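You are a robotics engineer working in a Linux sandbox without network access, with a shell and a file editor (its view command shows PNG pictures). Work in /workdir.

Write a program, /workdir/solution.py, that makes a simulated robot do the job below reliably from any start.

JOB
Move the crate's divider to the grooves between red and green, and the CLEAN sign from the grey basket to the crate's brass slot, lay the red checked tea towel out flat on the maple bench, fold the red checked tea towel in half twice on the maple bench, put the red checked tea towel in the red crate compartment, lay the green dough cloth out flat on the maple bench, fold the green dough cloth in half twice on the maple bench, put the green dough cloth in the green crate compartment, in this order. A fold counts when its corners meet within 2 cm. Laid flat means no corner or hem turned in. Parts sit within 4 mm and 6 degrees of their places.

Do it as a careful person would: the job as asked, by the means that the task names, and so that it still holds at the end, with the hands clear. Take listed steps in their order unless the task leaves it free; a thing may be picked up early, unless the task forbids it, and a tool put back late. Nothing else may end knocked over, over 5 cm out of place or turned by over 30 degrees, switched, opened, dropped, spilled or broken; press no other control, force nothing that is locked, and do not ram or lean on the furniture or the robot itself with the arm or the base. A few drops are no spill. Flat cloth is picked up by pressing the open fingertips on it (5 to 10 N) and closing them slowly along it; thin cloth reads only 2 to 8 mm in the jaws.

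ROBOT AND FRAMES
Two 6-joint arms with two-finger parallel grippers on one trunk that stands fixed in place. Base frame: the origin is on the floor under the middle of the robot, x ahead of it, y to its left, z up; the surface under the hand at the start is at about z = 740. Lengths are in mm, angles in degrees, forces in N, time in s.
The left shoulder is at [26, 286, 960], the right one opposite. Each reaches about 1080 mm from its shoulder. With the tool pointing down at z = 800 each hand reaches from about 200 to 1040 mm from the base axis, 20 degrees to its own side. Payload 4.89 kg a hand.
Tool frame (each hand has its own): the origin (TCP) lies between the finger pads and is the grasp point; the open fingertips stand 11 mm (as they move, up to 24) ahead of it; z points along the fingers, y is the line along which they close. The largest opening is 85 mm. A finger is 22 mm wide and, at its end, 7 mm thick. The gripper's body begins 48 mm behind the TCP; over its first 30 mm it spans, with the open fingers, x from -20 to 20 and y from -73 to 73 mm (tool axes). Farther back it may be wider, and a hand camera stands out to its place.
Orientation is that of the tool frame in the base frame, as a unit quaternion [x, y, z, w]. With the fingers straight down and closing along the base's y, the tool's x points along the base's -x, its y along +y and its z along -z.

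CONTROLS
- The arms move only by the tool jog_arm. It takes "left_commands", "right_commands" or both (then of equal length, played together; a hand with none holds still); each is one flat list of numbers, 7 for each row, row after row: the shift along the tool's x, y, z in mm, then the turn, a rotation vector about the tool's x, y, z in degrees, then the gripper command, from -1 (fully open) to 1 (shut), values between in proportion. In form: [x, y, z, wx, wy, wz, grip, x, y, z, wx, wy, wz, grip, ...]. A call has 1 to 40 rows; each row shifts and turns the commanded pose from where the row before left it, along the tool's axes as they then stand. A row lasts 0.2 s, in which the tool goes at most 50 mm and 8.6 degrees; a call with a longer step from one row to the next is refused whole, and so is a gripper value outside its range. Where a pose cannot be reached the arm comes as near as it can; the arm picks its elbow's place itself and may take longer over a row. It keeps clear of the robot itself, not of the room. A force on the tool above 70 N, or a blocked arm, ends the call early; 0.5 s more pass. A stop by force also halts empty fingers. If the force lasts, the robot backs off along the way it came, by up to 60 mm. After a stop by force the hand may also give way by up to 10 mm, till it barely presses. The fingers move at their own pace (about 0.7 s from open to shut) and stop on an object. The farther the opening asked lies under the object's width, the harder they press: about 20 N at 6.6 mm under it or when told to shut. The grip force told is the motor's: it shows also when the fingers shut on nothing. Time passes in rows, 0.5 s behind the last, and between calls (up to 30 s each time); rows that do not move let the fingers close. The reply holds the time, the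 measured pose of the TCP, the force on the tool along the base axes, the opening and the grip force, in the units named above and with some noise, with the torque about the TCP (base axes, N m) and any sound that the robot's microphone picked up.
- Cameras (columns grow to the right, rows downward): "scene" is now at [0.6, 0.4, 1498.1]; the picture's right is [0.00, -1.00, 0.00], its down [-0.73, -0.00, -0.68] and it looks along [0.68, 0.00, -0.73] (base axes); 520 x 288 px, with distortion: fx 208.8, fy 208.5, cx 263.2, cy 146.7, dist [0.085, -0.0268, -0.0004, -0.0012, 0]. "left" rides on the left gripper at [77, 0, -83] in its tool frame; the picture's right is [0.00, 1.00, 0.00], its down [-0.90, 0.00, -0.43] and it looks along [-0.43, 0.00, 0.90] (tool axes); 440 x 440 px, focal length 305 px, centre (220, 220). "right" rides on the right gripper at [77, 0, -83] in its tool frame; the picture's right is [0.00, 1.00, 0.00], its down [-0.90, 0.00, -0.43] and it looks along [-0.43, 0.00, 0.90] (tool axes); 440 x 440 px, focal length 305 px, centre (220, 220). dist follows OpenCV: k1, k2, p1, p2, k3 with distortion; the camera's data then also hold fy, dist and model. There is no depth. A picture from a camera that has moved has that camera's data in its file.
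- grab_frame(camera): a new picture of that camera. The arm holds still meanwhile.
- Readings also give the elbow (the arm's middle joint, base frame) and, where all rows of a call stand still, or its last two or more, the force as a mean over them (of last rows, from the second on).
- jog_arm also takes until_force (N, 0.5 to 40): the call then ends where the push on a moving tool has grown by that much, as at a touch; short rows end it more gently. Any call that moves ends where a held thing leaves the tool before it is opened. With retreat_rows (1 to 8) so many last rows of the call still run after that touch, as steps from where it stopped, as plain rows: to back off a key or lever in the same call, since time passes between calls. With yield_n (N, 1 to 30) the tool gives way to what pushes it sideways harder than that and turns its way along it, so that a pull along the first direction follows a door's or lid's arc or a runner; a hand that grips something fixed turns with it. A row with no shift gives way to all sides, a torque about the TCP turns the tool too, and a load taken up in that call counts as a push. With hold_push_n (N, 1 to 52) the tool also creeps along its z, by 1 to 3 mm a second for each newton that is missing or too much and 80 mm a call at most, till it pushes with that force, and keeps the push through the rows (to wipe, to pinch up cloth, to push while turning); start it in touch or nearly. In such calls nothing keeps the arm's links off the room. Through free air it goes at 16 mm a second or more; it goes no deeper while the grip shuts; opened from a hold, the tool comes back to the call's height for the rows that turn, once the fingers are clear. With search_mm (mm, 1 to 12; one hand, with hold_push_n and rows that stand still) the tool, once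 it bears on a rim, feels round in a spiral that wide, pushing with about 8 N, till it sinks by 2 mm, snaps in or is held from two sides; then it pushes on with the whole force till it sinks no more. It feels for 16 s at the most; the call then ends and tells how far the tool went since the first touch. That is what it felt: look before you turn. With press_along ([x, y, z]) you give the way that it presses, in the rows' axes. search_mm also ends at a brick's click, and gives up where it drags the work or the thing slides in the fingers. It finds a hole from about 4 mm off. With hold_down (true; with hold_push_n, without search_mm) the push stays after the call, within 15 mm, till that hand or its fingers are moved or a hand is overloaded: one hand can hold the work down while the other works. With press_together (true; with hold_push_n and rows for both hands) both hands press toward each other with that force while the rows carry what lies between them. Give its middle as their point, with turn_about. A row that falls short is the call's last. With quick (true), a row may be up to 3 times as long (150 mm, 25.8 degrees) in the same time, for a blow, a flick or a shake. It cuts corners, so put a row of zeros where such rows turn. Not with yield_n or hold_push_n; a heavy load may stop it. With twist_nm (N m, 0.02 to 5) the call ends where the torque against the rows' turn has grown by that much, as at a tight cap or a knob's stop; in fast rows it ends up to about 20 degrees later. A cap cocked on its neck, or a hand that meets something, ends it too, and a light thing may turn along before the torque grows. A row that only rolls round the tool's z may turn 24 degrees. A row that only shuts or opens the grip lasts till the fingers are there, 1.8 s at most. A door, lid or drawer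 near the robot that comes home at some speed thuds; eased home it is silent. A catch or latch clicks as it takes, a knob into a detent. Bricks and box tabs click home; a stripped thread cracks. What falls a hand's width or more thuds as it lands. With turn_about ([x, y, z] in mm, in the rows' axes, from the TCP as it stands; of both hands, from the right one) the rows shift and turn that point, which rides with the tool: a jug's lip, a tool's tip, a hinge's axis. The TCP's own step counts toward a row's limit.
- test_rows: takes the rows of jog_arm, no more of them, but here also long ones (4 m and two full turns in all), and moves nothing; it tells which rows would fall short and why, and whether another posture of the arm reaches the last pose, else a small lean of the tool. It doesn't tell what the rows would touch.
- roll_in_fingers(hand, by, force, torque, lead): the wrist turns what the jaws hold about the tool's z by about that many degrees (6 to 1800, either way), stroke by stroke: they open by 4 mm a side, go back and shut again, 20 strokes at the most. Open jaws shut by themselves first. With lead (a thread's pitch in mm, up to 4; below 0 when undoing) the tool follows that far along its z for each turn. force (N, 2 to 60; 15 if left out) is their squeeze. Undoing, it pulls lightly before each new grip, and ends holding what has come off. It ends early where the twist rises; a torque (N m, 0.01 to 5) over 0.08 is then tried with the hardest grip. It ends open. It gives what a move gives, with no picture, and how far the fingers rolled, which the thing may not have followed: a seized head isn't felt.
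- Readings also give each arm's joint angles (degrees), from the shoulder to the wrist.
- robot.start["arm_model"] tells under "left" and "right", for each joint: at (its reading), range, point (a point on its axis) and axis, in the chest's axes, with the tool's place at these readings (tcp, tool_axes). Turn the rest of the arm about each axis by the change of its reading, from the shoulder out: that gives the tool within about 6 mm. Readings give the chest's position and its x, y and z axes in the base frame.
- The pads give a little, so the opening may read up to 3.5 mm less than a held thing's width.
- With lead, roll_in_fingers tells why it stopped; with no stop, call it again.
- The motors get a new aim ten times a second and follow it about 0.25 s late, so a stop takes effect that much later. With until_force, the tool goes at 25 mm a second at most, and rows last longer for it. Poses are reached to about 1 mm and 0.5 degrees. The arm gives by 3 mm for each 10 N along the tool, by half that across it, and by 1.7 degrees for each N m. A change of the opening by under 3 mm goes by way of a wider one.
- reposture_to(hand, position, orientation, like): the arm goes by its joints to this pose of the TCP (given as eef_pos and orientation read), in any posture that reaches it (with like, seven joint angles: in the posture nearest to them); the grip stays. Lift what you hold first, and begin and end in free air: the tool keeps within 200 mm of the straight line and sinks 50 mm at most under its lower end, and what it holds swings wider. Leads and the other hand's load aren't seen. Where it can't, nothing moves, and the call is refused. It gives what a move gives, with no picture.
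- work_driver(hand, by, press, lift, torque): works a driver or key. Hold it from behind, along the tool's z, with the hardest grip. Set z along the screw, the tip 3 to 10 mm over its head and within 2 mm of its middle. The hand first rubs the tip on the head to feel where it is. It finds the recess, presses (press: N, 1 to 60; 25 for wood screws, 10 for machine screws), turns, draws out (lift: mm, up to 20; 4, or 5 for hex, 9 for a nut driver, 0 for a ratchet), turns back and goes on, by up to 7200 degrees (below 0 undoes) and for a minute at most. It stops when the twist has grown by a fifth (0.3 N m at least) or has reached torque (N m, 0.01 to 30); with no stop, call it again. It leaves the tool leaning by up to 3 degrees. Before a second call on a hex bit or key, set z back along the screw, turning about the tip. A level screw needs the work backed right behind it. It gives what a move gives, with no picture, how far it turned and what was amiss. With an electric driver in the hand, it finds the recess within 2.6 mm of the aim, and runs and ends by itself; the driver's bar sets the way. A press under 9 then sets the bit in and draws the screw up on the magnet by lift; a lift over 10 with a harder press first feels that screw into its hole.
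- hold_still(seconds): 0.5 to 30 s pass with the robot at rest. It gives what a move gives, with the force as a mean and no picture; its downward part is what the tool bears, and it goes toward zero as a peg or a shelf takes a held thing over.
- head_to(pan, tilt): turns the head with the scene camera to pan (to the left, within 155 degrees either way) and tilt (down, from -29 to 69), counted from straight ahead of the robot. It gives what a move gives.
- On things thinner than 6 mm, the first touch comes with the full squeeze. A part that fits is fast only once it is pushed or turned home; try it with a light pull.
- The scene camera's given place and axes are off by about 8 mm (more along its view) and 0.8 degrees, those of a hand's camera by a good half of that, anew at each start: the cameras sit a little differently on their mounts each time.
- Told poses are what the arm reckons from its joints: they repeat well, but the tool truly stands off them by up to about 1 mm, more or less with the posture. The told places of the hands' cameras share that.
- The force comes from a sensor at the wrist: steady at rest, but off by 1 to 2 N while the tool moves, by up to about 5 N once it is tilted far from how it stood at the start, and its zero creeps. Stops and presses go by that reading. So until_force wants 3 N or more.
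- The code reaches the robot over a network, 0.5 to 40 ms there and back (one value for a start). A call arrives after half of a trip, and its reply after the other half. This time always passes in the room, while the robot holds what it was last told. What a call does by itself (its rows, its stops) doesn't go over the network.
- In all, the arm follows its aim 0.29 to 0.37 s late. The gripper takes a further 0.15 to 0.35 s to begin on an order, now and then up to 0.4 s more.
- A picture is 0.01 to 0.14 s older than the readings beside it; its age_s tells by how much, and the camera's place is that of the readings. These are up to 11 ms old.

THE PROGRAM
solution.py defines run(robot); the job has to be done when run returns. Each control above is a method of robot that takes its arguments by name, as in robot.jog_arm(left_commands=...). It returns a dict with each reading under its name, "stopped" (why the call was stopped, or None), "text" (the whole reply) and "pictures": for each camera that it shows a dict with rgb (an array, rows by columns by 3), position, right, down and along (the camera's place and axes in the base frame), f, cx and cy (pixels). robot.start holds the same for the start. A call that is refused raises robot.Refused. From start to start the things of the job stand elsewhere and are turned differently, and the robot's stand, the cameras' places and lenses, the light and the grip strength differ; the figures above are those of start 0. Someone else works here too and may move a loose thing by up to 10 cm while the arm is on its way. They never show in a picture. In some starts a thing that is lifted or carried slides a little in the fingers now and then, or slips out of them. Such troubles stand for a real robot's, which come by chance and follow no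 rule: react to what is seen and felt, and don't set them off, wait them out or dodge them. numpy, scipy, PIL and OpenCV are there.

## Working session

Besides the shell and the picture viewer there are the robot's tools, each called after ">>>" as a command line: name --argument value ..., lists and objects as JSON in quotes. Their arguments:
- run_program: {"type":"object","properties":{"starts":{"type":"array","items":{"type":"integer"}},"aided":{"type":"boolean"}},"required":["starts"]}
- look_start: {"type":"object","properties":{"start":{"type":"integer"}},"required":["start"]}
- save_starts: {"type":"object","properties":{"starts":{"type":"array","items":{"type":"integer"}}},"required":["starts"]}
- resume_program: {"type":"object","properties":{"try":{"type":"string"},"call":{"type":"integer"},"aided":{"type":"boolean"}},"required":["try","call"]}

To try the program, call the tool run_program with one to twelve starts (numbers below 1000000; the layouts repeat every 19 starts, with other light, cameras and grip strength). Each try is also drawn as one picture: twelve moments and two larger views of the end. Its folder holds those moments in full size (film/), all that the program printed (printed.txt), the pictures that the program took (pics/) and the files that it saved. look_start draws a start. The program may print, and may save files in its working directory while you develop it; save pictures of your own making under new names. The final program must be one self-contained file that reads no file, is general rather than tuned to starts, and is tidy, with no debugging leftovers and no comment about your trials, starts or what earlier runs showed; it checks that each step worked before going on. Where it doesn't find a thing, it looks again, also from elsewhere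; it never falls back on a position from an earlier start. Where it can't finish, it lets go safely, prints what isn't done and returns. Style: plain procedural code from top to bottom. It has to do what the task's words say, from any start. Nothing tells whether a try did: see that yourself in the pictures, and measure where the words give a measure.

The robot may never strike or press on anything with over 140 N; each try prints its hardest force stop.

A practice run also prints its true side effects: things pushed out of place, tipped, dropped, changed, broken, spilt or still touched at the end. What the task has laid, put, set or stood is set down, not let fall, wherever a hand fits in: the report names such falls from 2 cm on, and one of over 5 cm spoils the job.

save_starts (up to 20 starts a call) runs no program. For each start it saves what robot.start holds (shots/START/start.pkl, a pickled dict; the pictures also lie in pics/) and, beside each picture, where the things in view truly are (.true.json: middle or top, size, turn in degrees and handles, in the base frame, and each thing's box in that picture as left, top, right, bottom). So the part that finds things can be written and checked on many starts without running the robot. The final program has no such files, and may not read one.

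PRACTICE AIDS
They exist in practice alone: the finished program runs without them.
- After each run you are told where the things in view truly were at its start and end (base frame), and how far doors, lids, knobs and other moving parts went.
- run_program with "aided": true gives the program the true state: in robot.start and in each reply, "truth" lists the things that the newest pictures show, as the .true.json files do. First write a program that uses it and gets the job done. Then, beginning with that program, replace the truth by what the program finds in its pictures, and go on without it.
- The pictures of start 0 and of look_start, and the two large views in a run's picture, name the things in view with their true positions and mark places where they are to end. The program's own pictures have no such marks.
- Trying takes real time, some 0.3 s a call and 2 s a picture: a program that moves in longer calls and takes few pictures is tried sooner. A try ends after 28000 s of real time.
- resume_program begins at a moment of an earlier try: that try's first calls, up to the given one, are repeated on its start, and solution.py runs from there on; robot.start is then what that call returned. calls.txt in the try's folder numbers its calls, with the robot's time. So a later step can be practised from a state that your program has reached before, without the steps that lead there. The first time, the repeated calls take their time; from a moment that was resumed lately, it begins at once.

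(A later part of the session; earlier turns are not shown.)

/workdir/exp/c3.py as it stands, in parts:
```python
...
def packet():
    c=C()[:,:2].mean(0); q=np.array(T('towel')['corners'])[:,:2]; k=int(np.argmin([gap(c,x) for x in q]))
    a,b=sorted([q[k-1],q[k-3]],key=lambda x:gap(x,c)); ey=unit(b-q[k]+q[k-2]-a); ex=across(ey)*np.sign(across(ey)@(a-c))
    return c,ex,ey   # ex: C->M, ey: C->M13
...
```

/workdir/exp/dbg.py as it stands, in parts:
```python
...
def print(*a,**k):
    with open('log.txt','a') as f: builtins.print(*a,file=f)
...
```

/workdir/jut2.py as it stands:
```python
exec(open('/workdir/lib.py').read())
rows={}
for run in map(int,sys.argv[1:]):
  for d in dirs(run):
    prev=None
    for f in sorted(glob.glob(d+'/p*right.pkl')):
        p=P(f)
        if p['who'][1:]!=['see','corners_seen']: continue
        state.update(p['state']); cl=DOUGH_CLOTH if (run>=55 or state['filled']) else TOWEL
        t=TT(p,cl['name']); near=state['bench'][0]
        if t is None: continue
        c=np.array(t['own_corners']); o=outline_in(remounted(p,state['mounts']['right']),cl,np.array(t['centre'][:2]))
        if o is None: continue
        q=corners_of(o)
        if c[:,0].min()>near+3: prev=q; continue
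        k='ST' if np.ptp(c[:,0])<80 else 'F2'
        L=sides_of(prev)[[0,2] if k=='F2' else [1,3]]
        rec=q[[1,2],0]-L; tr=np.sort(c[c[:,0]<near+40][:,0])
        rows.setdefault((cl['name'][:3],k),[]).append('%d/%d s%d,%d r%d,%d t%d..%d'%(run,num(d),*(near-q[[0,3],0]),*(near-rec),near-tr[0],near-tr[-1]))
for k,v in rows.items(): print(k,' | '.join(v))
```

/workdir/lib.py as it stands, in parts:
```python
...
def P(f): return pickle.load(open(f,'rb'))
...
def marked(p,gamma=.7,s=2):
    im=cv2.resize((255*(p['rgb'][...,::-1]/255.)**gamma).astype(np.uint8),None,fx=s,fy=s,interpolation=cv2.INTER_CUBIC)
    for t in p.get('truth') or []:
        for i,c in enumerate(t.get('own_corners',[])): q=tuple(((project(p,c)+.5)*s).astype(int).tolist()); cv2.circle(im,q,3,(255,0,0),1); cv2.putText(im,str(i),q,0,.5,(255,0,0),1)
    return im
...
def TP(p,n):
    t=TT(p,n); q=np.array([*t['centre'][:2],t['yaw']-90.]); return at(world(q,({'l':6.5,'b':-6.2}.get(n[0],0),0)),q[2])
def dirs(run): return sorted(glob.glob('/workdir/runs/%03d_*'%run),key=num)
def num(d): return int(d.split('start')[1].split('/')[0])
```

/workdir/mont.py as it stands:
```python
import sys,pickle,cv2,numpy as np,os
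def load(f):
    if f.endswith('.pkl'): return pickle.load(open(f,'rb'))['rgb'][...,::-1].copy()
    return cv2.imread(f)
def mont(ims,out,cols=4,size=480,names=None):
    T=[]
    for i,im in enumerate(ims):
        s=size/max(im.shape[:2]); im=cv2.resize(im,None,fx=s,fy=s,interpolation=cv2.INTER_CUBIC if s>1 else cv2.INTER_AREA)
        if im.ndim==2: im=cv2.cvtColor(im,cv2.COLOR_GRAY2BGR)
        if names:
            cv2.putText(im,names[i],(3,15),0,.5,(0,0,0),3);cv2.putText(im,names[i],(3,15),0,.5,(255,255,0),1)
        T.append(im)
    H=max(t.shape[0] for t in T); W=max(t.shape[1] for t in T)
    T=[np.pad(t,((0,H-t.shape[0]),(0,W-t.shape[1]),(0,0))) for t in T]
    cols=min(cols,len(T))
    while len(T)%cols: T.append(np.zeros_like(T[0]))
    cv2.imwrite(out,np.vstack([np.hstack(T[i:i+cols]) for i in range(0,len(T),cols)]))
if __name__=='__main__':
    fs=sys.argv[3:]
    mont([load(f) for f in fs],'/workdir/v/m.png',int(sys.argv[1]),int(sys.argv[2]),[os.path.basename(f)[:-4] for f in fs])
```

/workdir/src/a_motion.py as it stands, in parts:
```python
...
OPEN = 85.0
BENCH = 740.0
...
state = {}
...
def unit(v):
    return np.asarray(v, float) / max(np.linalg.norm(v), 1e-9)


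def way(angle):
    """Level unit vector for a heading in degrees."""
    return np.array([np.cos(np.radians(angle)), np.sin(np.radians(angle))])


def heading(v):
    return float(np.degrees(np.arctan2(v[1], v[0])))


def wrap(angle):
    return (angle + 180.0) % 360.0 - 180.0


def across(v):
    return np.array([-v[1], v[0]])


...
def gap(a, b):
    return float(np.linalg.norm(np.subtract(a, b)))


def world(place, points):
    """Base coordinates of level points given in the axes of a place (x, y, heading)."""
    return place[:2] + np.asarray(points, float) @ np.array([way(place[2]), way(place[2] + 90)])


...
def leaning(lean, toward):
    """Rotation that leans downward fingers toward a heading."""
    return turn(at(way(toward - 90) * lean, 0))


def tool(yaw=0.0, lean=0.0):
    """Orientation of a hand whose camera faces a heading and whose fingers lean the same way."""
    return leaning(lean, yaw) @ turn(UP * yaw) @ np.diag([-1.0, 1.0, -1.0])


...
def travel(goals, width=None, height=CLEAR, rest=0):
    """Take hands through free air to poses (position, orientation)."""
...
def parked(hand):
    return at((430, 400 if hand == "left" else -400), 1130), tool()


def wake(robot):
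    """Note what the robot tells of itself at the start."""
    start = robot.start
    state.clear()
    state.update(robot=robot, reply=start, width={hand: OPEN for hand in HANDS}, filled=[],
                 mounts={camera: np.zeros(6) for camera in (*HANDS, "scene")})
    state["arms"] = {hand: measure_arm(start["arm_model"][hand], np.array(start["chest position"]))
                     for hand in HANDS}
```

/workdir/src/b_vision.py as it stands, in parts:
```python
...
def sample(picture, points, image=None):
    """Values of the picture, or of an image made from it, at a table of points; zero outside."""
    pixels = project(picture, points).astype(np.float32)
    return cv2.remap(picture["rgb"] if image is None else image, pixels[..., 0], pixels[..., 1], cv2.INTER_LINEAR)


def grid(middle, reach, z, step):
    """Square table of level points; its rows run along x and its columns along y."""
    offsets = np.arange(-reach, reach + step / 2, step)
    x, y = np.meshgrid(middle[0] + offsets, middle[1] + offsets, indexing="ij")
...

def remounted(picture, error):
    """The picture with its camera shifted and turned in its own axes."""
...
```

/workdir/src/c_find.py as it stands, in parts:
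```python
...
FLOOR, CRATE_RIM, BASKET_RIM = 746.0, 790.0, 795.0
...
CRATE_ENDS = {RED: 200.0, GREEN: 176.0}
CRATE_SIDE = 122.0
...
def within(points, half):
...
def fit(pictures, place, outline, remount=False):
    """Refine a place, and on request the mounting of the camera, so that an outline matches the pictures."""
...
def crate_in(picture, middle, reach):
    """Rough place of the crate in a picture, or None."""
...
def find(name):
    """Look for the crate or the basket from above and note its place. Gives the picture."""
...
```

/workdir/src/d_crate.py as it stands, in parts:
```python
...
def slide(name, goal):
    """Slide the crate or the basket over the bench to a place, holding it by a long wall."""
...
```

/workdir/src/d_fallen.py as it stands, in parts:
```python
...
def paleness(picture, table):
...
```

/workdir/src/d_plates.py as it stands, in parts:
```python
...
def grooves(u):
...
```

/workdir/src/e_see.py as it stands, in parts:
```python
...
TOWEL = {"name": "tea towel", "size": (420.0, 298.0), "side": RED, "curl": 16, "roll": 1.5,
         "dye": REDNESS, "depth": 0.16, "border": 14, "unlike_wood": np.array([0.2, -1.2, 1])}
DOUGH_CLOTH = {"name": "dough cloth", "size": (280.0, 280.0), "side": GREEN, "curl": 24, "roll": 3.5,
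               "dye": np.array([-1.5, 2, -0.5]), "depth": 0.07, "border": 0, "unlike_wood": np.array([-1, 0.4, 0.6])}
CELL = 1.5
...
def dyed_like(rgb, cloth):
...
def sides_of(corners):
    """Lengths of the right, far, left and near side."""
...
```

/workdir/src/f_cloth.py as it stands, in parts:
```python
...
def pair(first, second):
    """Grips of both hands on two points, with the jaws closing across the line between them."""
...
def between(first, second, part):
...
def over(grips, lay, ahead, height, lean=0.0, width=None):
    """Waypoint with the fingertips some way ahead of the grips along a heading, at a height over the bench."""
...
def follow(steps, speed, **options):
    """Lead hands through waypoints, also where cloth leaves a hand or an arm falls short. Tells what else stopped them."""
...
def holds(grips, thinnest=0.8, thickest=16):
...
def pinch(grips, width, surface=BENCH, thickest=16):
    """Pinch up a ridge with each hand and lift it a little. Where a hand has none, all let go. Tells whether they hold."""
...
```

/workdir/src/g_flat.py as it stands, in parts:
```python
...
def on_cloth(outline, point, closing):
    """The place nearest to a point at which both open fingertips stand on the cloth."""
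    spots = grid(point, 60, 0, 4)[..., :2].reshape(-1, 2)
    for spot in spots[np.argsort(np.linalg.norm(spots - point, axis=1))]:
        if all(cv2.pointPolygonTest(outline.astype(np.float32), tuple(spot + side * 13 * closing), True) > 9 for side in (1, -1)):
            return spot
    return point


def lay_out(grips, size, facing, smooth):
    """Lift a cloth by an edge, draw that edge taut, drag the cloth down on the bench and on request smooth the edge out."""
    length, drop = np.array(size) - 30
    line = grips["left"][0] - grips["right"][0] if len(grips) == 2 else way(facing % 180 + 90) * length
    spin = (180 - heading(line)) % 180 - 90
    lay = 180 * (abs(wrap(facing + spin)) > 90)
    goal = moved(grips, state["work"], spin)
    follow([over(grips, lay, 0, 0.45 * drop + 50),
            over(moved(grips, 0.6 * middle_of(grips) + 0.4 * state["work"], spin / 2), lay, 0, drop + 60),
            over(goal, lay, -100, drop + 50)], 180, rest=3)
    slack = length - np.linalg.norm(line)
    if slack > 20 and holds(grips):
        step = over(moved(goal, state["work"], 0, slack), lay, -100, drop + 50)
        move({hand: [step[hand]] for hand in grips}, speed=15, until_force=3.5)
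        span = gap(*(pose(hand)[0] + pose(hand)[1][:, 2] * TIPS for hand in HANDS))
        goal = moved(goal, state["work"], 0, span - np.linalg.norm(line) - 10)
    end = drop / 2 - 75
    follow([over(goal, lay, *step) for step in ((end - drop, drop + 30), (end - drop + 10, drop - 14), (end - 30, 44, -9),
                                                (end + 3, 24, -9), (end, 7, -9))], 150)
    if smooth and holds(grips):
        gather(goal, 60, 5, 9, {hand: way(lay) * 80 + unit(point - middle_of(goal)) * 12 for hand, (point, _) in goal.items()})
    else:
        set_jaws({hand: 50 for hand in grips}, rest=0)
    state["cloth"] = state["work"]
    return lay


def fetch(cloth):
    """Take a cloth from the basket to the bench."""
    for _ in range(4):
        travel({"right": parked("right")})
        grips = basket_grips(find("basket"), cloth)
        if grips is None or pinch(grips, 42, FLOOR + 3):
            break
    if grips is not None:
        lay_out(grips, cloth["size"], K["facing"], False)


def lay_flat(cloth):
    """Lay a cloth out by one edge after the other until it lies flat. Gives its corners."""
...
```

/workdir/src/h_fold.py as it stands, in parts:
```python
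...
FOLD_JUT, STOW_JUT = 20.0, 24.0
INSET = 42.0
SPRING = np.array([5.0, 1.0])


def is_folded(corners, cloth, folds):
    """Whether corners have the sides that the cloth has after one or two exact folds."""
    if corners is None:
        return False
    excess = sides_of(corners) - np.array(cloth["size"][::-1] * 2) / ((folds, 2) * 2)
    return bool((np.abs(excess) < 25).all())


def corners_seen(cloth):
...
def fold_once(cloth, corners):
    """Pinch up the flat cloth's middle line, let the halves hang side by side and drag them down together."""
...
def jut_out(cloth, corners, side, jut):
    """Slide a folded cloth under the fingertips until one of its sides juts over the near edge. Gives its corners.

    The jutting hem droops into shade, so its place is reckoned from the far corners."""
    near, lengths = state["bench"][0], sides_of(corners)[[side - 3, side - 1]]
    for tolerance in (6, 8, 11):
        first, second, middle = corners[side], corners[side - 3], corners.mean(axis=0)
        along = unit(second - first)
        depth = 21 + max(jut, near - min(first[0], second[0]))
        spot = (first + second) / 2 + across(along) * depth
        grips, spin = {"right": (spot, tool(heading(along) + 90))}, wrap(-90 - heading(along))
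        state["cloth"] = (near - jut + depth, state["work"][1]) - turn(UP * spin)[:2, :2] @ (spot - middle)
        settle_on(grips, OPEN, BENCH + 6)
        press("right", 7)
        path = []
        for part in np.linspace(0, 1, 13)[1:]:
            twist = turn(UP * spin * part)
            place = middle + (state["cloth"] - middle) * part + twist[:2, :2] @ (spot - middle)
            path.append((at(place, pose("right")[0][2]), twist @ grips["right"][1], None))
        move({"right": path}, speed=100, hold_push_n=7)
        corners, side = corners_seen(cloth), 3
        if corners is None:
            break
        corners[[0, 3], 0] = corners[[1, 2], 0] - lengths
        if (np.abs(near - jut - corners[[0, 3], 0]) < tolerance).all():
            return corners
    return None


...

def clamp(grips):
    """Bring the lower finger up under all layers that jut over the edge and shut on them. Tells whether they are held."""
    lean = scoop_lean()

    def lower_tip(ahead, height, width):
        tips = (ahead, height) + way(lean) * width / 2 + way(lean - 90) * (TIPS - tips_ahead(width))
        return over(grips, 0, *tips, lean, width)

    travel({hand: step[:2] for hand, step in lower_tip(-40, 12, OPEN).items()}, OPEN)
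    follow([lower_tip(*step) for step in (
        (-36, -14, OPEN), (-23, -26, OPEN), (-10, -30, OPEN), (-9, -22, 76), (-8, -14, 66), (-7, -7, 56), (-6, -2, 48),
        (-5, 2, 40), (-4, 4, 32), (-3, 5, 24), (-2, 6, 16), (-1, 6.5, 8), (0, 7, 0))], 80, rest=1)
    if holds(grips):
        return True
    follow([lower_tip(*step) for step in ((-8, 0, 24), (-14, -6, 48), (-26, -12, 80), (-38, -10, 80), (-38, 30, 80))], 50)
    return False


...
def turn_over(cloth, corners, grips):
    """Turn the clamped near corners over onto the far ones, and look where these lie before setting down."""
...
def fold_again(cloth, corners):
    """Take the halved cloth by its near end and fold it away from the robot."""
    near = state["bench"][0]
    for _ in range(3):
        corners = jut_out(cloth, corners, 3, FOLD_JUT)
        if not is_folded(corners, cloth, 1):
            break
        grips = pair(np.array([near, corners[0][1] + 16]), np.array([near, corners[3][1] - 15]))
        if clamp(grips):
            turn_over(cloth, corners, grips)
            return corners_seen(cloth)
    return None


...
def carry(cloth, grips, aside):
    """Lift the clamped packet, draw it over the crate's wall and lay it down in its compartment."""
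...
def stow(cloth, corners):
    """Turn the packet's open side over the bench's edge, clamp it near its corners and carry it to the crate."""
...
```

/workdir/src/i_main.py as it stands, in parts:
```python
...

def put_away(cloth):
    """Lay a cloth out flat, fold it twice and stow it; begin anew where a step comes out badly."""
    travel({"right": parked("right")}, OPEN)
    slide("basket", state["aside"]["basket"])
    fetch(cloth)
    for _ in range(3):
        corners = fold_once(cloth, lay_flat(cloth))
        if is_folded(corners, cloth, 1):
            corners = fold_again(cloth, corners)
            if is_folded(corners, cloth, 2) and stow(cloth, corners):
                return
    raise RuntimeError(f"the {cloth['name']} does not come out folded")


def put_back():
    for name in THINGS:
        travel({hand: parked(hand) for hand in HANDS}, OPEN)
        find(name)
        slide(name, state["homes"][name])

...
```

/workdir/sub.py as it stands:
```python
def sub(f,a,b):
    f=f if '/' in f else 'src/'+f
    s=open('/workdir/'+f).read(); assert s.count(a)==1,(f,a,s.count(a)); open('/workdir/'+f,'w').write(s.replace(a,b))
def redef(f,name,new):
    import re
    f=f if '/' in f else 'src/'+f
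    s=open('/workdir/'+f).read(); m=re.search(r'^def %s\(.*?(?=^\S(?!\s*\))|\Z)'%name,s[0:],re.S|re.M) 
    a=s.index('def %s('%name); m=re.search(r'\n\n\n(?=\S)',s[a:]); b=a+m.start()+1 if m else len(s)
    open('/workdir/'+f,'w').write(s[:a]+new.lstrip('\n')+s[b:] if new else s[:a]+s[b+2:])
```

```bash
cd /workdir && python3 -c "
import pickle
p=pickle.load(open('runs/056_start114/p103_right.pkl','rb'));print(p['who'],[t['name'] for t in p['truth']])"; sed -i "s/if p\['who'\]\[1:\]!=\['see','corners_seen'\]: continue/if 'see' not in p['who']: continue/" jut2.py; python3 jut2.py 54 55 56
```

```text
['photo', 'see', 'w'] ['linen crate', 'crate divider', 'clean sign', 'red checked tea towel', 'maple bench', 'red crate compartment', 'green dough cloth', 'green crate compartment', 'grey wash basket']
('tea', 'F2') 54/85 s19,21 r22,23 t22..20 | 54/85 s19,28 r22,25 t22..20 | 54/86 s21,28 r21,25 t22..17 | 54/87 s25,29 r20,24 t18..9 | 54/87 s25,30 r20,24 t18..9 | 54/88 s-1,26 r22,21 t21..16 | 54/88 s-3,26 r20,21 t21..16 | 54/89 s21,18 r19,24 t19..14 | 54/89 s21,27 r19,25 t19..14 | 54/90 s21,25 r20,23 t17..16 | 54/92 s26,27 r24,24 t19..18 | 54/94 s-1,24 r20,25 t23..18 | 54/94 s-3,30 r21,26 t23..18 | 54/100 s-2,28 r23,23 t23..22 | 54/100 s18,29 r22,23 t23..22 | 54/101 s23,24 r19,22 t22..20 | 54/101 s24,25 r20,23 t22..20 | 54/102 s19,28 r21,22 t19..18
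('tea', 'ST') 54/85 s18,19 r20,27 t19..14 | 54/86 s23,22 r24,30 t20..16 | 54/87 s23,26 r22,31 t18..-5 | 54/88 s21,24 r24,30 t20..17 | 54/88 s18,22 r22,28 t18..15 | 54/89 s17,21 r19,27 t18..13 | 54/90 s19,25 r23,30 t21..12 | 54/92 s21,27 r23,32 t21..17 | 54/92 s22,18 r24,24 t20..16 | 54/94 s-6,23 r19,30 t18..8 | 54/94 s-3,23 r23,30 t20..11 | 54/100 s20,24 r24,28 t22..-6 | 54/101 s19,7 r20,29 t18..13 | 54/102 s25,24 r24,31 t22..13
('dou', 'F2') 54/86 s22,23 r21,23 t24..13 | 54/87 s19,23 r16,29 t29..16 | 54/88 s17,24 r21,23 t20..2 | 54/89 s17,24 r20,21 t22..15 | 54/90 s22,15 r21,24 t26..18 | 54/92 s19,21 r22,27 t22..14 | 54/94 s18,24 r24,26 t24..16 | 54/102 s21,24 r24,23 t23..16 | 55/0 s15,19 r18,16 t18..0 | 55/19 s32,20 r18,20 t22..10 | 55/38 s13,20 r18,19 t21..9 | 55/57 s16,17 r18,21 t20..-11 | 55/76 s15,20 r18,20 t20..14 | 55/114 s17,25 r15,20 t17..13 | 55/133 s21,23 r14,27 t32..23 | 55/133 s21,22 r16,30 t33..25 | 55/133 s21,21 r16,29 t33..25 | 55/152 s8,20 r19,18 t22..3 | 55/171 s18,21 r18,20 t21..-9 | 55/190 s17,15 r18,18 t19..4 | 55/209 s-5,20 r18,23 t20..-7 | 56/19 s37,19 r15,23 t16..12 | 56/19 s43,40 r14,25 t16..12 | 56/19 s37,17 r17,23 t20..16 | 56/19 s46,41 r19,25 t20..16 | 56/38 s-5,-8 r-14,-22 t2..2 | 56/38 s4,1 r-14,-11 t2..2 | 56/38 s4,5 r-19,-42 t12..12 | 56/38 s0,-128 r152,-130 t12..12 | 56/38 s14,-130 r158,-130 t12..12 | 56/57 s16,24 r19,20 t18..11 | 56/95 s21,22 r18,22 t20..19 | 56/114 s15,23 r18,30 t19..18 | 56/114 s15,20 r18,32 t18..17 | 56/114 s14,13 r19,31 t17..16 | 56/152 s15,22 r18,23 t19..14 | 56/190 s17,28 r17,25 t18..11 | 56/190 s20,30 r17,25 t18..11 | 56/209 s21,21 r13,21 t20..7 | 56/209 s24,22 r20,25 t25..12
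('dou', 'ST') 54/86 s29,27 r30,25 t24..12 | 54/87 s23,22 r23,30 t18..-4 | 54/88 s25,27 r25,30 t23..7 | 54/88 s23,22 r24,26 t21..5 | 54/89 s26,29 r22,24 t22..9 | 54/90 s24,27 r24,30 t22..-11 | 54/92 s29,28 r24,27 t24..10 | 54/94 s24,27 r22,30 t25..15 | 54/102 s26,28 r23,28 t24..10
```

```bash
cd /workdir && cat exp/e31.py | head -30; for r in 55 56; do for d in $(ls -d runs/0${r}_* | sort -V); do echo "${d##*start} $(grep -h '^==\|^##' $d/log.txt | sed -E "s/ #[0-9]+ t=[0-9]+//; s/^== //; s/ dou//; s/'inset': 45, //; s/'//g; s/tb\([^)]*\)//" | tr '\n' '|' | cut -c1-420)"; done; done
```

```text
def dump_towel():
    travel({"right": parked("right")}, OPEN)
    g=basket_grips(find('basket'),TOWEL); g={'right':g.get('right') or (world(state['basket'],(-70,60)),tool(90))}
    travel({'left':parked('left')})
    for _ in range(3):
        if pinch(g,42,FLOOR+3): break
    k=moved(g,state['crate'][:2]+(0,-20))
    follow([over(g,0,0,200),over(moved(g,middle_of(g)-(0,150)),0,0,480),over(k,0,0,480),over(k,0,0,330),over(k,0,0,150)],240); set_jaws({'right':60},rest=0)
def cs(tag,cloth):
    snap('right'); c=C(cloth); o=[1,2,3,0] if cloth is DOUGH_CLOTH else [state['order'][i] for i in (1,0,3,2)]
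    if tag=='a12': D['org']=np.array([*c[o[1],:2],740])
    print('==   ',tag,''.join(v3(x-D['org']) for x in c[o]),[opening(h) for h in HANDS])
@guarded
def run(robot):
    robot=dwake(robot); D['verbose']=False; watch(); v=variant(); cl=DOUGH_CLOTH
    rel,cl['roll'],iron=v%3,(3,6)[v//3%2],v//6; print('== VAR rel',rel,'roll',cl['roll'],'iron',iron)
    survey(); plan_room(); slide('crate',state['aside']['crate']); measure_edge()
    travel({"right": parked("right")}, OPEN); slide('basket',state['aside']['basket']); dump_towel()
    ga=gather
    def g2(hands,width,push,pace,drags=None):
        if drags and not iron and sys._getframe(2).f_code.co_name=='fetch': return set_jaws({h:50 for h in hands},rest=0)
        return ga(hands,width,push,pace,drags)
    globals()['gather']=g2
    def ld(grips,lay,height,lean,widths):
        cs('a12',cl); back=way(90-lean)
        def off(g):
            for k,w in enumerate(widths):
                follow([over(g,lay,*(back*(2*i+1)+(0,height)),-lean,w) for i in range(4*k,4*k+4)],70); cs('w%d'%w,cl)
            follow([over(g,lay,lean*.8,height+22,-lean),over(g,lay,lean*1.2,height+80,-lean)],70); cs('off',cl)
        if rel==0: off(grips)
0 VAR rel 0 roll 3 iron 0|flat 81/28x 100/12|F1 292 132 281 131 far(-19,-4,0) near(-20,9,-5)|   a12 (-14,-5,1)(0,0,3)(-16,-7,12)(-5,2,23) [2.8, 2.8]|   w16 (-10,-6,1)(4,-1,3)(-7,-5,15)(2,-1,22) [15.6, 15.6]|   w32 (-10,-7,1)(4,-2,2)(-5,-7,3)(3,-4,11) [31.6, 31.6]|   off (-10,-7,1)(4,-2,2)(-5,-7,3)(3,-5,5) [31.6, 31.6]|F2 140 136 139 144 far(-14,-5,-1) near(8,2,2)  S 15|
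19 VAR rel 1 roll 3 iron 0|flat 76/36x 99/19|F1 282 141 285 138 far(-6,9,-1) near(-11,1,-11)|   a12 (-4,6,1)(0,0,3)(-8,-1,21)(-3,1,28) [2.8, 2.8]|   w16 (-4,6,1)(0,0,3)(-8,-1,21)(-3,1,28) [15.5, 2.8]|   w32 (-4,6,1)(0,0,3)(-8,-1,21)(-3,1,28) [31.5, 2.8]|   off (-4,6,1)(0,0,3)(-8,-1,21)(-3,1,28) [31.5, 2.8]|   w16 (0,6,1)(5,0,3)(2,2,21)(4,2,29) [31.5, 16.0]|   w32 (5,6,1)(10,1,3)(8,1,18)(11,1,23) [31.5, 32.0]|   off (5,6
38 VAR rel 2 roll 3 iron 0|flat 76/20 93/21 100/14 100/15|F1 282 139 283 133 far(-4,7,-1) near(-14,-7,-5)|   a12 (-3,6,1)(0,0,2)(-6,2,26)(-5,-4,29) [2.8, 2.8]|   up  (0,7,1)(3,0,2)(-16,2,34)(-17,-4,35) [2.8, 3.2]|   opn (8,8,1)(10,1,3)(13,0,8)(10,-5,8) [48.4, 47.6]|   off (8,8,1)(10,1,3)(13,0,8)(10,-5,8) [48.4, 47.6]|F2 141 147 125 141 far(-2,7,-2) near(-3,-5,0)  S 15|
57 VAR rel 0 roll 6 iron 0|flat 89/23 100/14|F1 301 126 283 111 far(-29,-11,0) near(-33,11,-12)|   a12 (-28,-14,1)(0,0,3)(-97,54,3)(-9,-1,27) [3.2, 1.9]|   w16 (-29,-16,1)(1,-5,1)(-92,57,3)(0,2,25) [15.9, 15.9]|   w32 (-26,-17,1)(6,-6,1)(-86,59,3)(7,0,21) [32.1, 32.1]|   off (-26,-17,1)(6,-6,1)(-86,58,3)(10,-5,1) [32.1, 32.1]|F2 147 126 135 146 far(-32,-11,0) near(96,-63,-2)  S 115|
76 VAR rel 1 roll 6 iron 0|flat 81/29x 100/14|F1 280 139 282 135 far(-5,6,-1) near(-8,0,-6)|   a12 (-4,6,1)(0,0,3)(-11,-1,24)(-7,1,29) [3.0, 3.0]|   w16 (-4,6,1)(0,0,3)(-11,-1,24)(-7,1,29) [16.6, 3.0]|   w32 (-4,6,1)(0,0,2)(-11,-1,24)(-7,1,29) [31.4, 3.0]|   off (-4,6,1)(0,0,2)(-11,-1,24)(-7,1,29) [31.4, 3.0]|   w16 (-1,5,1)(4,-1,2)(0,1,25)(1,0,28) [31.4, 15.5]|   w32 (6,5,1)(11,0,3)(9,2,22)(10,-1,25) [31.4, 31.4]|   of
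95 VAR rel 2 roll 6 iron 0|flat 49/34 46/36 74/41 72/37 43/31 60/25 75/18 88/27 100/9 100/8|F1 False far(-15,242,-3) near(-24,219,0)|
114 VAR rel 0 roll 3 iron 1|flat 47/34 46/48 96/20 100/9|F1 277 125 279 137 far(-53,45,6) near(-6,6,0)|   a12 (-46,36,2)(0,0,27)(-4,-7,23)(18,-7,1) [2.8, 2.4]|   w16 (-43,37,3)(5,0,27)(3,-5,25)(22,-9,1) [15.7, 16.8]|   w32 (-40,37,3)(8,-6,21)(6,-10,20)(21,-15,1) [31.5, 31.5]|   off (-40,37,3)(10,-10,9)(10,-13,8)(21,-15,1) [31.5, 31.5]|F2 148 138 133 138 far(-61,52,2) near(0,3,1)  S 80|
133 VAR rel 1 roll 3 iron 1|flat 83/19 100/15 100/8|F1 267 140 275 122 far(-7,6,-1) near(-17,14,0)|   a12 (-12,6,1)(0,0,4)(-4,4,32)(-20,18,16) [4.3, 2.4]|   w16 (-12,6,1)(0,0,4)(-4,4,32)(-20,18,16) [14.0, 2.4]|   w32 (-12,4,1)(-1,-3,4)(-4,4,32)(-20,18,16) [32.1, 2.4]|   off (-12,4,1)(-1,-3,4)(-4,4,32)(-20,18,16) [32.1, 2.4]|   w16 (-6,5,1)(6,-1,4)(1,3,33)(-17,16,27) [32.1, 16.5]|   w32 (-4,5,1)(9,-1,4)(7,0,25)(-5,21,34) 
152 VAR rel 2 roll 3 iron 1|flat 90/20 100/19|F1 288 133 278 136 far(-19,0,0) near(-22,10,-18)|   a12 (-12,-2,1)(0,0,3)(-6,2,20)(1,8,28) [2.9, 2.9]|   up  (-11,-3,1)(1,-1,3)(-12,3,24)(-11,8,31) [3.6, 2.9]|   opn (-7,-1,1)(5,-3,3)(11,3,5)(15,4,10) [49.0, 48.2]|   off (-7,-1,1)(5,-3,3)(11,3,5)(15,4,11) [49.0, 48.2]|F2 142 139 130 147 far(-12,2,-2) near(4,1,6)  S 25|
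171 VAR rel 0 roll 6 iron 1|flat 90/26 100/25|F1 291 124 283 130 far(-18,-9,0) near(-34,-1,-26)|   a12 (-16,-11,1)(0,0,5)(-13,-12,17)(-1,-6,31) [2.7, 2.7]|   w16 (-12,-11,1)(4,0,3)(-4,-9,17)(5,-8,28) [16.8, 15.5]|   w32 (-8,-11,1)(8,-1,1)(1,-11,1)(10,-12,19) [31.5, 31.5]|   off (-8,-11,1)(8,-1,1)(1,-12,1)(11,-13,4) [31.5, 31.5]|F2 144 139 133 144 far(-16,-10,0) near(10,-1,3)  S 19|
190 VAR rel 1 roll 6 iron 1|flat 100/12|F1 291 131 279 130 far(-16,-7,0) near(-16,-13,-9)|   a12 (-13,-9,1)(0,0,1)(-13,1,17)(-5,-8,27) [2.8, 2.4]|   w16 (-13,-9,1)(0,-1,3)(-13,1,17)(-5,-8,27) [15.6, 2.4]|   w32 (-14,-9,1)(0,-1,3)(-13,1,17)(-5,-8,27) [31.6, 2.4]|   off (-14,-9,1)(0,-1,3)(-13,1,17)(-5,-8,27) [31.6, 2.4]|   w16 (-11,-10,1)(2,-1,1)(-5,0,18)(1,-10,25) [31.6, 16.4]|   w32 (-11,-10,1)(2,-2,1)(-4,-3,3)(3,-12,14)
209 VAR rel 2 roll 6 iron 1|flat 88/28x 100/14|F1 296 126 284 121 far(-24,-8,0) near(-28,18,-14)|   a12 (-25,-7,1)(0,0,2)(-92,83,3)(-2,25,24) [2.7, 1.1]|   up  (-29,-7,1)(-4,-1,1)(-91,87,3)(-10,25,31) [2.7, 1.1]|   opn (-31,-7,1)(-5,-2,1)(-90,88,3)(5,21,1) [48.9, 48.1]|   off (-31,-7,1)(-5,-2,1)(-90,88,3)(5,21,1) [48.9, 48.1]|F2 139 145 131 150 far(-26,-5,0) near(95,-67,-2)  S 124|
0 VAR {facing: 180, flip: 90}|flat 81/22x 100/8|F1 280 139 283 135 far(-5,8,-1) near(-7,-1,-2)|  op [2.4, 2.4]|TOO MANY 36/52 36/52x 36/52x 36/52x 36/52x|## CRASH Traceback (most recent call last):|
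19 VAR {facing: 0, flip: 90}|flat 92/20 100/11|F1 276 138 277 139 far(3,16,-5) near(-1,5,-1)|  op [2.5, 3.2]|flat 42/29 42/29x 42/29x 53/31 100/7|F1 283 137 285 141 far(11,4,-2) near(4,8,-1)|F2 141 152 136 143 far(8,1,-1) near(-14,0,0)  S 23|
38 VAR {facing: 0, flip: 90}|TOO MANY 88/22 47/32 47/34x 68/34 72/22 57/31|## CRASH Traceback (most recent call last):|
57 VAR {facing: 180, flip: 90}|flat 82/19 100/13|F1 285 141 288 135 far(-6,8,-1) near(-11,5,-6)|  op [2.7, 2.7]|flat 43/28 43/28x 66/15 94/17 100/6|F1 286 136 285 138 far(-6,8,-2) near(-8,9,0)|F2 142 135 146 142 far(-10,7,-1) near(7,9,-5)  S 19|
76 VAR {facing: 0, flip: 90}|flat 97/17 96/18 100/10|F1 273 135 282 139 far(15,-3,2) near(-4,9,-2)|  op [2.2, 2.2]|TOO MANY 37/40 37/40x 48/26 65/23 57/23|## CRASH Traceback (most recent call last):|
95 VAR {facing: 0, flip: 90}|flat 90/21 97/17 99/8|F1 276 138 282 139 far(1,-8,-1) near(-2,9,-1)|F2 141 141 138 142 far(1,-4,-2) near(-10,5,7)  S 14|
114 VAR {facing: 180, flip: -90}|flat 84/19 100/21|F1 280 141 285 133 far(-4,10,-1) near(-16,-3,-19)|  op [2.4, 2.4]|flat 91/27 100/7|F1 279 135 283 138 far(3,2,-3) near(-1,7,-1)|## watch jut_out AttributeError("NoneType object has no attribute round")|F2 False far(4,1,-3) near(1,2,-2)  S 280|
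133 VAR {facing: 0, flip: -90}|flat 92/30 100/9|F1 277 135 279 140 far(5,-1,-1) near(-1,5,-1)|  op [2.4, 2.4]|TOO MANY 27/54 27/54x 27/54x 27/54x 27/54x|## CRASH Traceback (most recent call last):|
152 VAR {facing: 0, flip: -90}|flat 85/30 85/24 100/11|F1 279 138 280 136 far(-4,-7,0) near(-7,4,-1)|F2 139 138 132 144 far(-4,-7,-1) near(1,2,2)  S 11|
171 VAR {facing: 180, flip: -90}|flat 84/25 100/13|F1 281 139 286 136 far(-4,12,-1) near(-13,4,-13)|  op [2.3, 2.3]|TOO MANY 30/38 30/38x 30/38x 30/38x 30/38x|## CRASH Traceback (most recent call last):|
190 VAR {facing: 0, flip: -90}|flat 79/33 90/28 100/9|F1 279 135 279 139 far(3,1,-1) near(3,10,-1)|  op [2.4, 2.4]|flat 89/25 100/7|F1 285 139 282 136 far(-8,6,-2) near(-7,6,0)|F2 141 139 128 145 far(-7,8,-2) near(1,4,1)  S 11|
209 VAR {facing: 0, flip: -90}|flat 90/25 95/14 100/9|F1 265 142 282 132 far(15,39,5) near(11,7,-1)|F2 136 156 132 159 far(16,37,6) near(-20,7,3)  S 46|
```

```bash
cd /workdir && cp -r src old/src_056 && cat > /tmp/ed.py <<'E'
from sub import *
sub('g_flat.py','way(facing % 180 + 90) * length','way((facing + 90) % 180) * length')
sub('g_flat.py','spin = (180 - heading(line)) % 180 - 90','spin = wrap(90 - heading(line))')
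sub('g_flat.py','K["facing"]','180')
sub('g_flat.py','''    """The place nearest to a point at which both open fingertips stand on the cloth."""
    spots = grid(point, 60, 0, 4)[..., :2].reshape(-1, 2)
''','''    """The place nearest to a point at which both open fingertips stand on the cloth and over the bench."""
    spots = grid(point, 60, 0, 4)[..., :2].reshape(-1, 2)
    spots = spots[spots[:, 0] > state["bench"][0] + 25]
''')
redef('h_fold.py','is_folded','''
def is_folded(corners, cloth, folds, leeway):
    """Whether corners have the sides that one or two exact folds give. Layers that miss each other change them."""
    if corners is None:
        return False
    excess = sides_of(corners) - np.array(cloth["size"][::-1] * 2) / ((folds, 2) * 2)
    least, most = {1: ((-6, -9, -15, -12), (8, 4, 15, 5)), 2: ((-13, -8, -20, -8), (3, 6, 15, 17))}[folds]
    return bool(((excess + leeway > least) & (excess - leeway < most)).all())
''')
redef('h_fold.py','unfold','')
sub('h_fold.py','(np.abs(near - jut - corners[[0, 3], 0]) < tolerance).all()','(np.abs(near - jut - corners[[0, 3], 0]) < (tolerance, tolerance + 6)).all()')
sub('h_fold.py','''def clamp(grips):
    """Bring the lower finger up under all layers that jut over the edge and shut on them. Tells whether they are held."""''','''def clamp(grips, layers):
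    """Bring the lower finger up under the layers that jut over the edge and shut on them. Tells whether all are held."""''')
sub('h_fold.py','''    if holds(grips):
        return True
    follow([lower_tip''','''    if holds(grips, thinnest=0.97 * layers):
        return True
    follow([lower_tip''')
sub('h_fold.py','''    for _ in range(3):
        corners = jut_out(cloth, corners, 3, FOLD_JUT)
        if not is_folded(corners, cloth, 1):''','''    for more in (0, 5, 10):
        corners = jut_out(cloth, corners, 3, FOLD_JUT + more)
        if not is_folded(corners, cloth, 1, ROUGHLY):''')
sub('h_fold.py','''        if clamp(grips):
            turn_over(cloth, corners, grips)
            return corners_seen(cloth)
    return None
''','''        if clamp(grips, 2):
            turn_over(cloth, corners, grips)
            break
    return corners_seen(cloth)


def peel(grips):
    """Pinch up no more than the top layer. Tells whether it is held."""
    return any(pinch(grips, width, BENCH + 4, 3.6) for width in (36, 30, 42, 36))


def undo_one_fold(cloth, corners):
    """Take the upper layer of a halved cloth by its free corners and lay the cloth out by them."""
    along = unit(corners[1] - corners[0])
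    inset = max(24, state["bench"][0] + 14 - corners[0][0])
    grips = pair(corners[0] + inset * along + 34 * across(along), corners[1] - 18 * along + 34 * across(along))
    if peel(grips):
        lay_out(grips, cloth["size"][::-1], heading(along) - 90, False)


def undo_two_folds(cloth, corners):
    """Turn the packet's top corner back with one hand, take the next with the other and lay the cloth out by them."""
    along = unit(corners[2] - corners[1])
    spot = corners[1] + 22 * along + 32 * across(along)
    back = unit(across(corners[2] - corners[0]))
    grips = pair(spot, spot + back * max(2 * (corners[0] - spot) @ back, 135))
    first, aside = {"left": (spot, tool(heading(along)))}, {"left": grips["left"]}
    travel({"right": parked("right")})
    if peel(first):
        follow([over(between(first, aside, part), 0, 0, z) for part, z in ((0.33, 65), (0.67, 60), (1, 30))], 120)
        held = peel({"right": (spot, leaning(10, heading(back)) @ tool(heading(along)))})
        lay_out(grips if held else aside, cloth["size"], heading(back) + 90, False)
''')
sub('h_fold.py','''INSET = 42.0
''','''INSET = 42.0
ROUGHLY = 25.0
''')
sub('h_fold.py','        if clamp(grips):\n            carry','        if clamp(grips, 4):\n            carry')
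redef('i_main.py','put_away','''
def put_away(cloth):
    """Lay a cloth out flat, fold it twice and stow it; undo folds that come out badly and begin anew."""
    travel({"right": parked("right")}, OPEN)
    slide("basket", state["aside"]["basket"])
    fetch(cloth)
    for leeway in (0, 0, 1, 2, 3, 5):
        corners = fold_once(cloth, lay_flat(cloth))
        if is_folded(corners, cloth, 1, leeway):
            corners = fold_again(cloth, corners)
        if is_folded(corners, cloth, 2, leeway):
            if stow(cloth, corners):
                return
        elif is_folded(corners, cloth, 2, ROUGHLY):
            undo_two_folds(cloth, corners)
        elif is_folded(corners, cloth, 1, ROUGHLY):
            undo_one_fold(cloth, corners)
    raise RuntimeError(f"the {cloth['name']} does not come out folded")
''')
E
python3 /tmp/ed.py 2>&1 || PYTHONPATH=/workdir python3 /tmp/ed.py
cat > st.py <<'E'
exec(open('/workdir/lib.py').read())
ims=[]
for run in map(int,sys.argv[1:]):
  for d in dirs(run):
    for f in sorted(glob.glob(d+'/p*right.pkl')):
        p=P(f)
        if p['who'][1:]!=['look','stow']: continue
        im=marked(p,s=1); cv2.putText(im,'%d/%d'%(run,num(d)),(5,20),0,.7,(0,0,0),2); cv2.imwrite('v/st%02d.png'%len(ims),im); ims.append('v/st%02d.png'%len(ims))
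os.system('python3 mont.py 8 230 '+' '.join(ims))
E
python3 st.py 51 54
```

```text
(no output)
```

View /workdir/v/m.png

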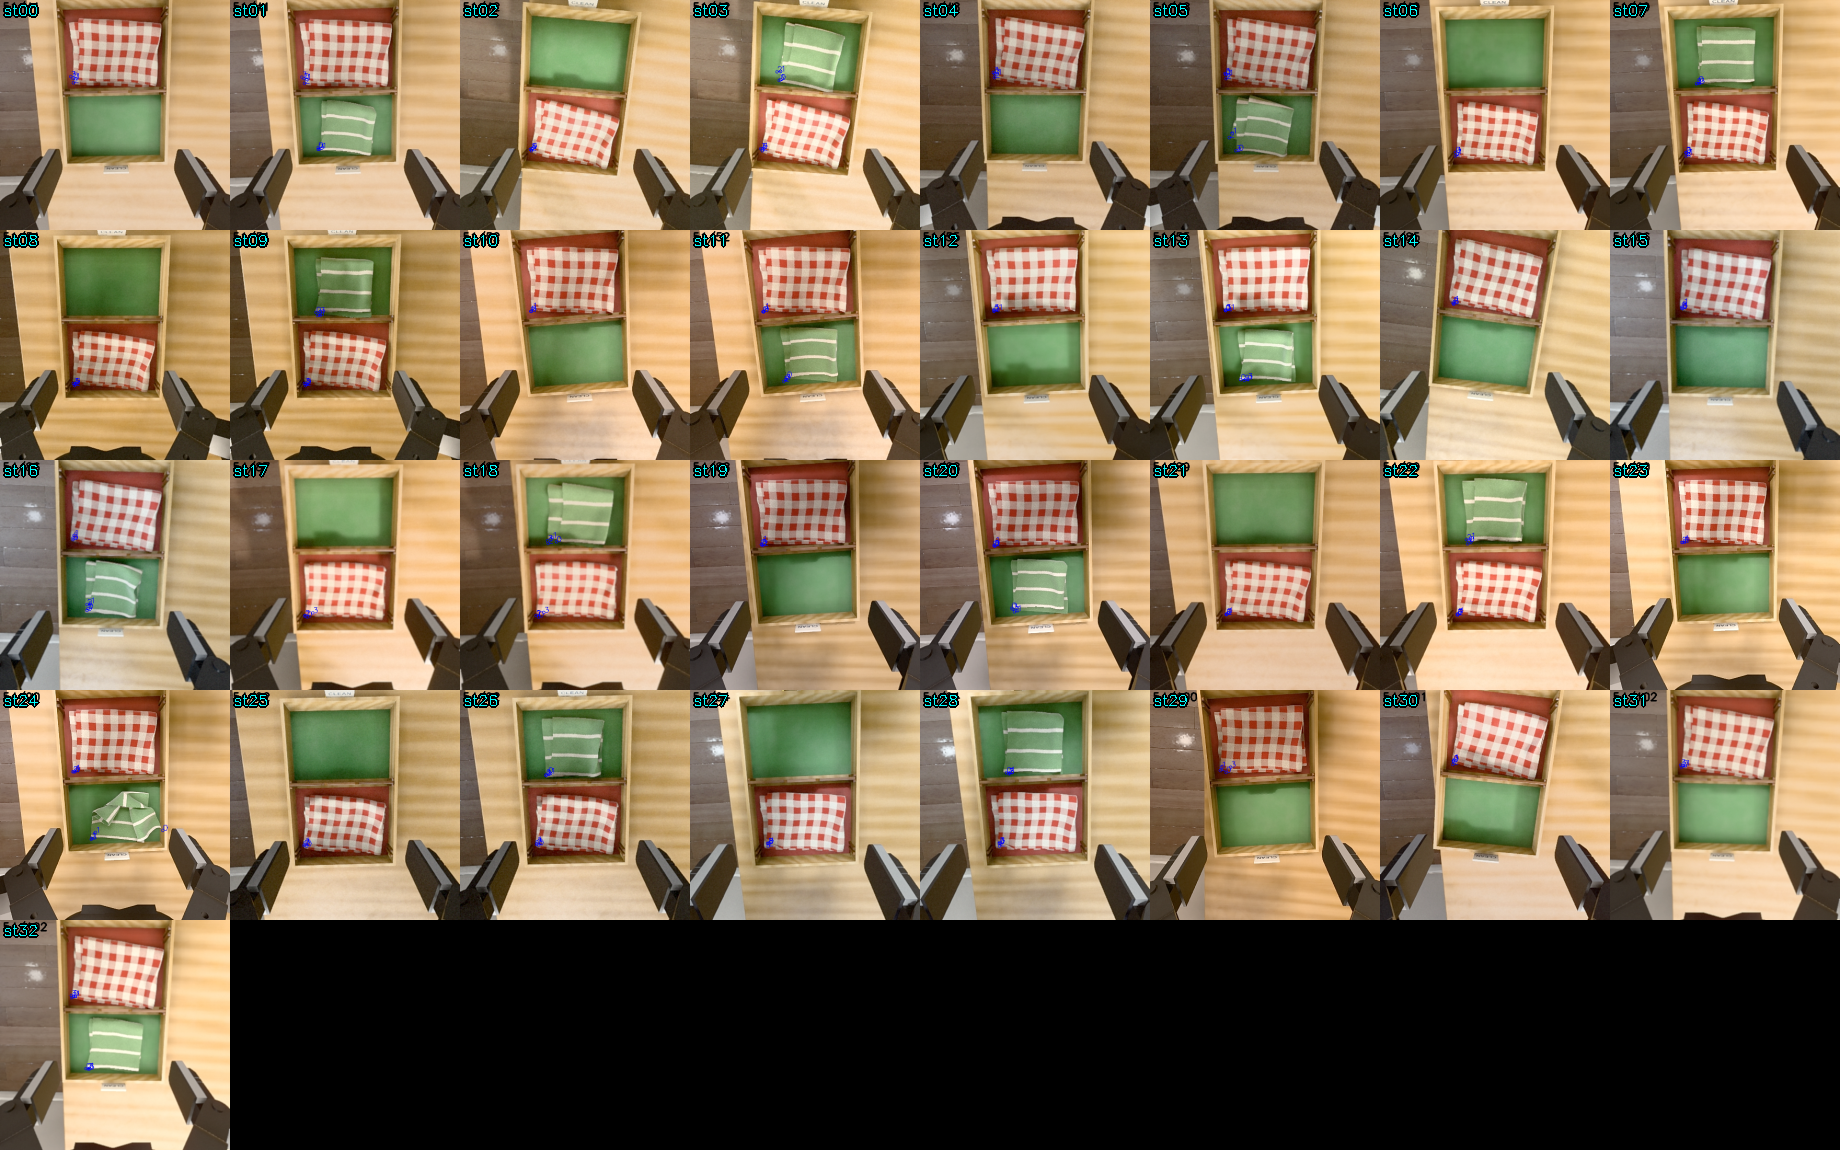

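```bash
cd /workdir && cat > /tmp/ed.py <<'E'
from sub import *
redef('h_fold.py','stow','''
def packet_in(picture, cloth):
    """Whether the white of the cloth's pattern shows in its compartment, spread as widely as on a packet."""
    side, crate = cloth["side"], state["crate"]
    spots = grid((side * CRATE_ENDS[side] / 2, 0), CRATE_SIDE - 3, 0, CELL)[..., :2]
    inside = np.abs(side * spots[..., 0] - CRATE_ENDS[side] / 2) < CRATE_ENDS[side] / 2 - 6
    white = paleness(picture, np.dstack([world(crate, spots), np.full(inside.shape, FLOOR + 10)])) * inside
    mask = ndimage.binary_opening(white > 0.75 * np.percentile(white[inside], 99))
    sides = np.sort(cv2.minAreaRect(spots[mask].astype(np.float32))[1])[::-1] - np.array(cloth["size"]) / 2
    return bool(((-25, -85) < sides).all() and (sides < 28).all())


def stow(cloth, corners):
    """Turn the packet's open side over the bench's edge, clamp it near its corners and carry it to the crate.

    A packet that falls open there is brought back to the bench. Tells whether it lies in the crate."""
    for side, more in ((0, 0), (3, 4), (3, 8)):
        corners = jut_out(cloth, corners, side, STOW_JUT + more)
        if corners is None:
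            break
        find("crate")
        grips = {"right": (np.array([state["bench"][0], corners[0][1] + INSET]), tool(-90))}
        if clamp(grips, 4):
            carry(cloth, grips, gap(corners[0], corners[3]) / 2 - INSET)
            state["filled"] = True
            if any(packet_in(find("crate"), cloth) for _ in range(2)):
                return True
            grips = {"right": (grooves(cloth["side"] * 90)[:2], tool())}
            if any(pinch(grips, width, FLOOR + 8) for width in (42, 50, 58)):
                lay_out(grips, cloth["size"], 180, False)
            break
    return False
''')
sub('a_motion.py','filled=[]','filled=False')
E
PYTHONPATH=/workdir python3 /tmp/ed.py
cat > st.py <<'E'
exec(open('/workdir/lib.py').read())
m=cv2.minAreaRect
def mm(x):
    r=m(x); state['r']='%dx%d'%tuple(sorted(r[1])[::-1]); return r
cv2.minAreaRect=mm
for run in map(int,sys.argv[1:]):
  for d in dirs(run):
    n=0;o=[]
    for f in sorted(glob.glob(d+'/p*right.pkl')):
        p=P(f)
        if p['who'][1:]!=['look','stow']: continue
        state.update(p['state']); q=remounted(p,state['mounts']['right']); k=crate_in(q,state['crate'],150)
        if k is not None: k,_,sh=fit([q],k,crate_edges); o.append('sh%.2f e%.0f'%(sh,gap(k[:2],TP(p,'linen')[:2]))); state['crate']=k
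        else: o.append('NOCRATE')
        for c in (TOWEL,DOUGH_CLOTH): o+=['YN'[not packet_in(q,c)]+state['r']]
        o.append('|')
    if o: print(num(d),*o)
E
python3 st.py 51 54
```

```text
41 sh1.00 e2 Y217x134 Y141x119 | sh0.97 e2 Y215x136 Y139x99 |
42 sh1.00 e1 Y220x125 N180x74 | sh1.00 e1 Y220x124 Y138x56 |
48 sh1.00 e1 Y215x124 Y154x72 | sh0.96 e1 Y215x125 Y150x59 |
49 sh1.00 e0 Y214x125 N87x58 | sh1.00 e0 Y214x125 Y137x99 |
51 sh1.00 e0 Y218x89 N54x20 | sh1.00 e1 Y219x88 Y126x100 |
52 sh1.00 e3 Y216x132 N103x94 | sh1.00 e3 Y215x133 Y138x105 |
55 sh1.00 e1 Y210x133 Y145x98 | sh1.00 e1 Y211x131 Y145x101 |
85 sh1.00 e1 Y210x131 N187x104 |
86 sh1.00 e1 N183x134 N176x108 | sh1.00 e1 Y208x134 Y136x100 |
87 sh1.00 e2 Y211x125 N201x96 | sh1.00 e2 Y213x125 Y155x98 |
88 sh1.00 e1 Y220x126 Y115x110 | sh1.00 e1 Y226x120 Y140x98 |
89 sh1.00 e1 Y216x130 N182x90 | sh1.00 e1 Y216x130 Y139x100 |
90 sh1.00 e1 Y214x131 N112x91 | sh0.94 e1 Y214x132 Y131x121 |
92 sh1.00 e2 Y201x107 N101x71 | sh1.00 e2 Y203x108 Y137x99 |
94 sh1.00 e0 Y187x127 Y120x82 | sh1.00 e0 Y187x129 N100x96 |
100 sh1.00 e2 Y213x130 Y135x97 |
101 sh1.00 e2 Y208x121 Y167x101 |
102 sh1.00 e1 Y213x133 N177x118 | sh1.00 e1 Y213x132 Y138x101 |
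```

```bash
cd /workdir && cat > /tmp/ed.py <<'E'
from sub import *
redef('h_fold.py','packet_in','''
def packet_in(picture, cloth):
    """Whether the white of the cloth's pattern shows in its compartment, spread no wider than on a packet."""
    middle = (cloth["side"] * CRATE_ENDS[cloth["side"]] / 2, 0)
    spots = grid(middle, 140, 0, CELL)[..., :2]
    rgb = sample(picture, np.dstack([world(state["crate"], spots), np.full(spots.shape[:2], FLOOR + 10)]))
    pale = rgb.min(axis=-1)
    white = (pale > 1.35 * cv2.morphologyEx(pale, cv2.MORPH_OPEN, np.ones((23, 23)))) & (pale > 0.66 * rgb.max(axis=-1))
    white = ndimage.binary_opening(white & ~dyed_like(rgb, cloth), np.ones((2, 2)))
    white &= within(spots - middle, (abs(middle[0]) - 8, CRATE_SIDE - 4))
    return white.sum() * CELL ** 2 > 600 and max(cv2.minAreaRect(spots[white].astype(np.float32))[1]) < cloth["size"][0] / 2 + 30
''')
E
PYTHONPATH=/workdir python3 /tmp/ed.py
sed -i "s/state\['r'\]='%dx%d'%tuple(sorted(r\[1\])\[::-1\])/state['r']='%dx%d:%d'%(*sorted(r[1])[::-1],len(x)*2.25)/; s/+state\['r'\]\]/+state.pop('r','')]/; s/o.append('sh%.2f e%.0f'%(sh,gap(k\[:2\],TP(p,'linen')\[:2\]))); //" st.py; python3 st.py 51 54
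```

```text
41 Y220x142:16938 N | Y220x142:16796 Y140x100:3177 |
42 Y220x141:18891 N | Y220x141:19392 Y142x141:3080 |
48 Y220x141:18684 N | Y219x141:18297 Y153x147:3933 |
49 Y212x135:11322 N | Y211x136:11450 Y139x101:3314 |
51 Y218x127:8228 N | Y218x127:8226 Y142x102:3132 |
52 Y217x136:8192 N | Y217x137:8199 Y139x130:3487 |
55 Y218x145:20148 N | Y217x146:20344 Y147x103:3080 |
85 Y213x146:21246 N |
86 Y216x150:23692 N | Y216x150:23805 Y144x142:3363 |
87 Y213x132:10998 N | Y212x132:10905 Y156x102:3861 |
88 Y215x149:12741 N | Y216x149:13056 Y146x101:3393 |
89 Y218x132:10221 N | Y218x132:11826 Y148x133:3692 |
90 Y216x141:10611 N | Y214x144:10300 N181x133:3899 |
92 Y211x139:19174 N | Y211x137:19224 Y142x103:3240 |
94 Y219x152:21804 N | Y219x152:21863 N176x108:2866 |
100 Y215x133:4353 N |
101 Y212x144:19464 N |
102 Y217x141:17862 N | Y217x144:18366 Y139x103:3312 |
```

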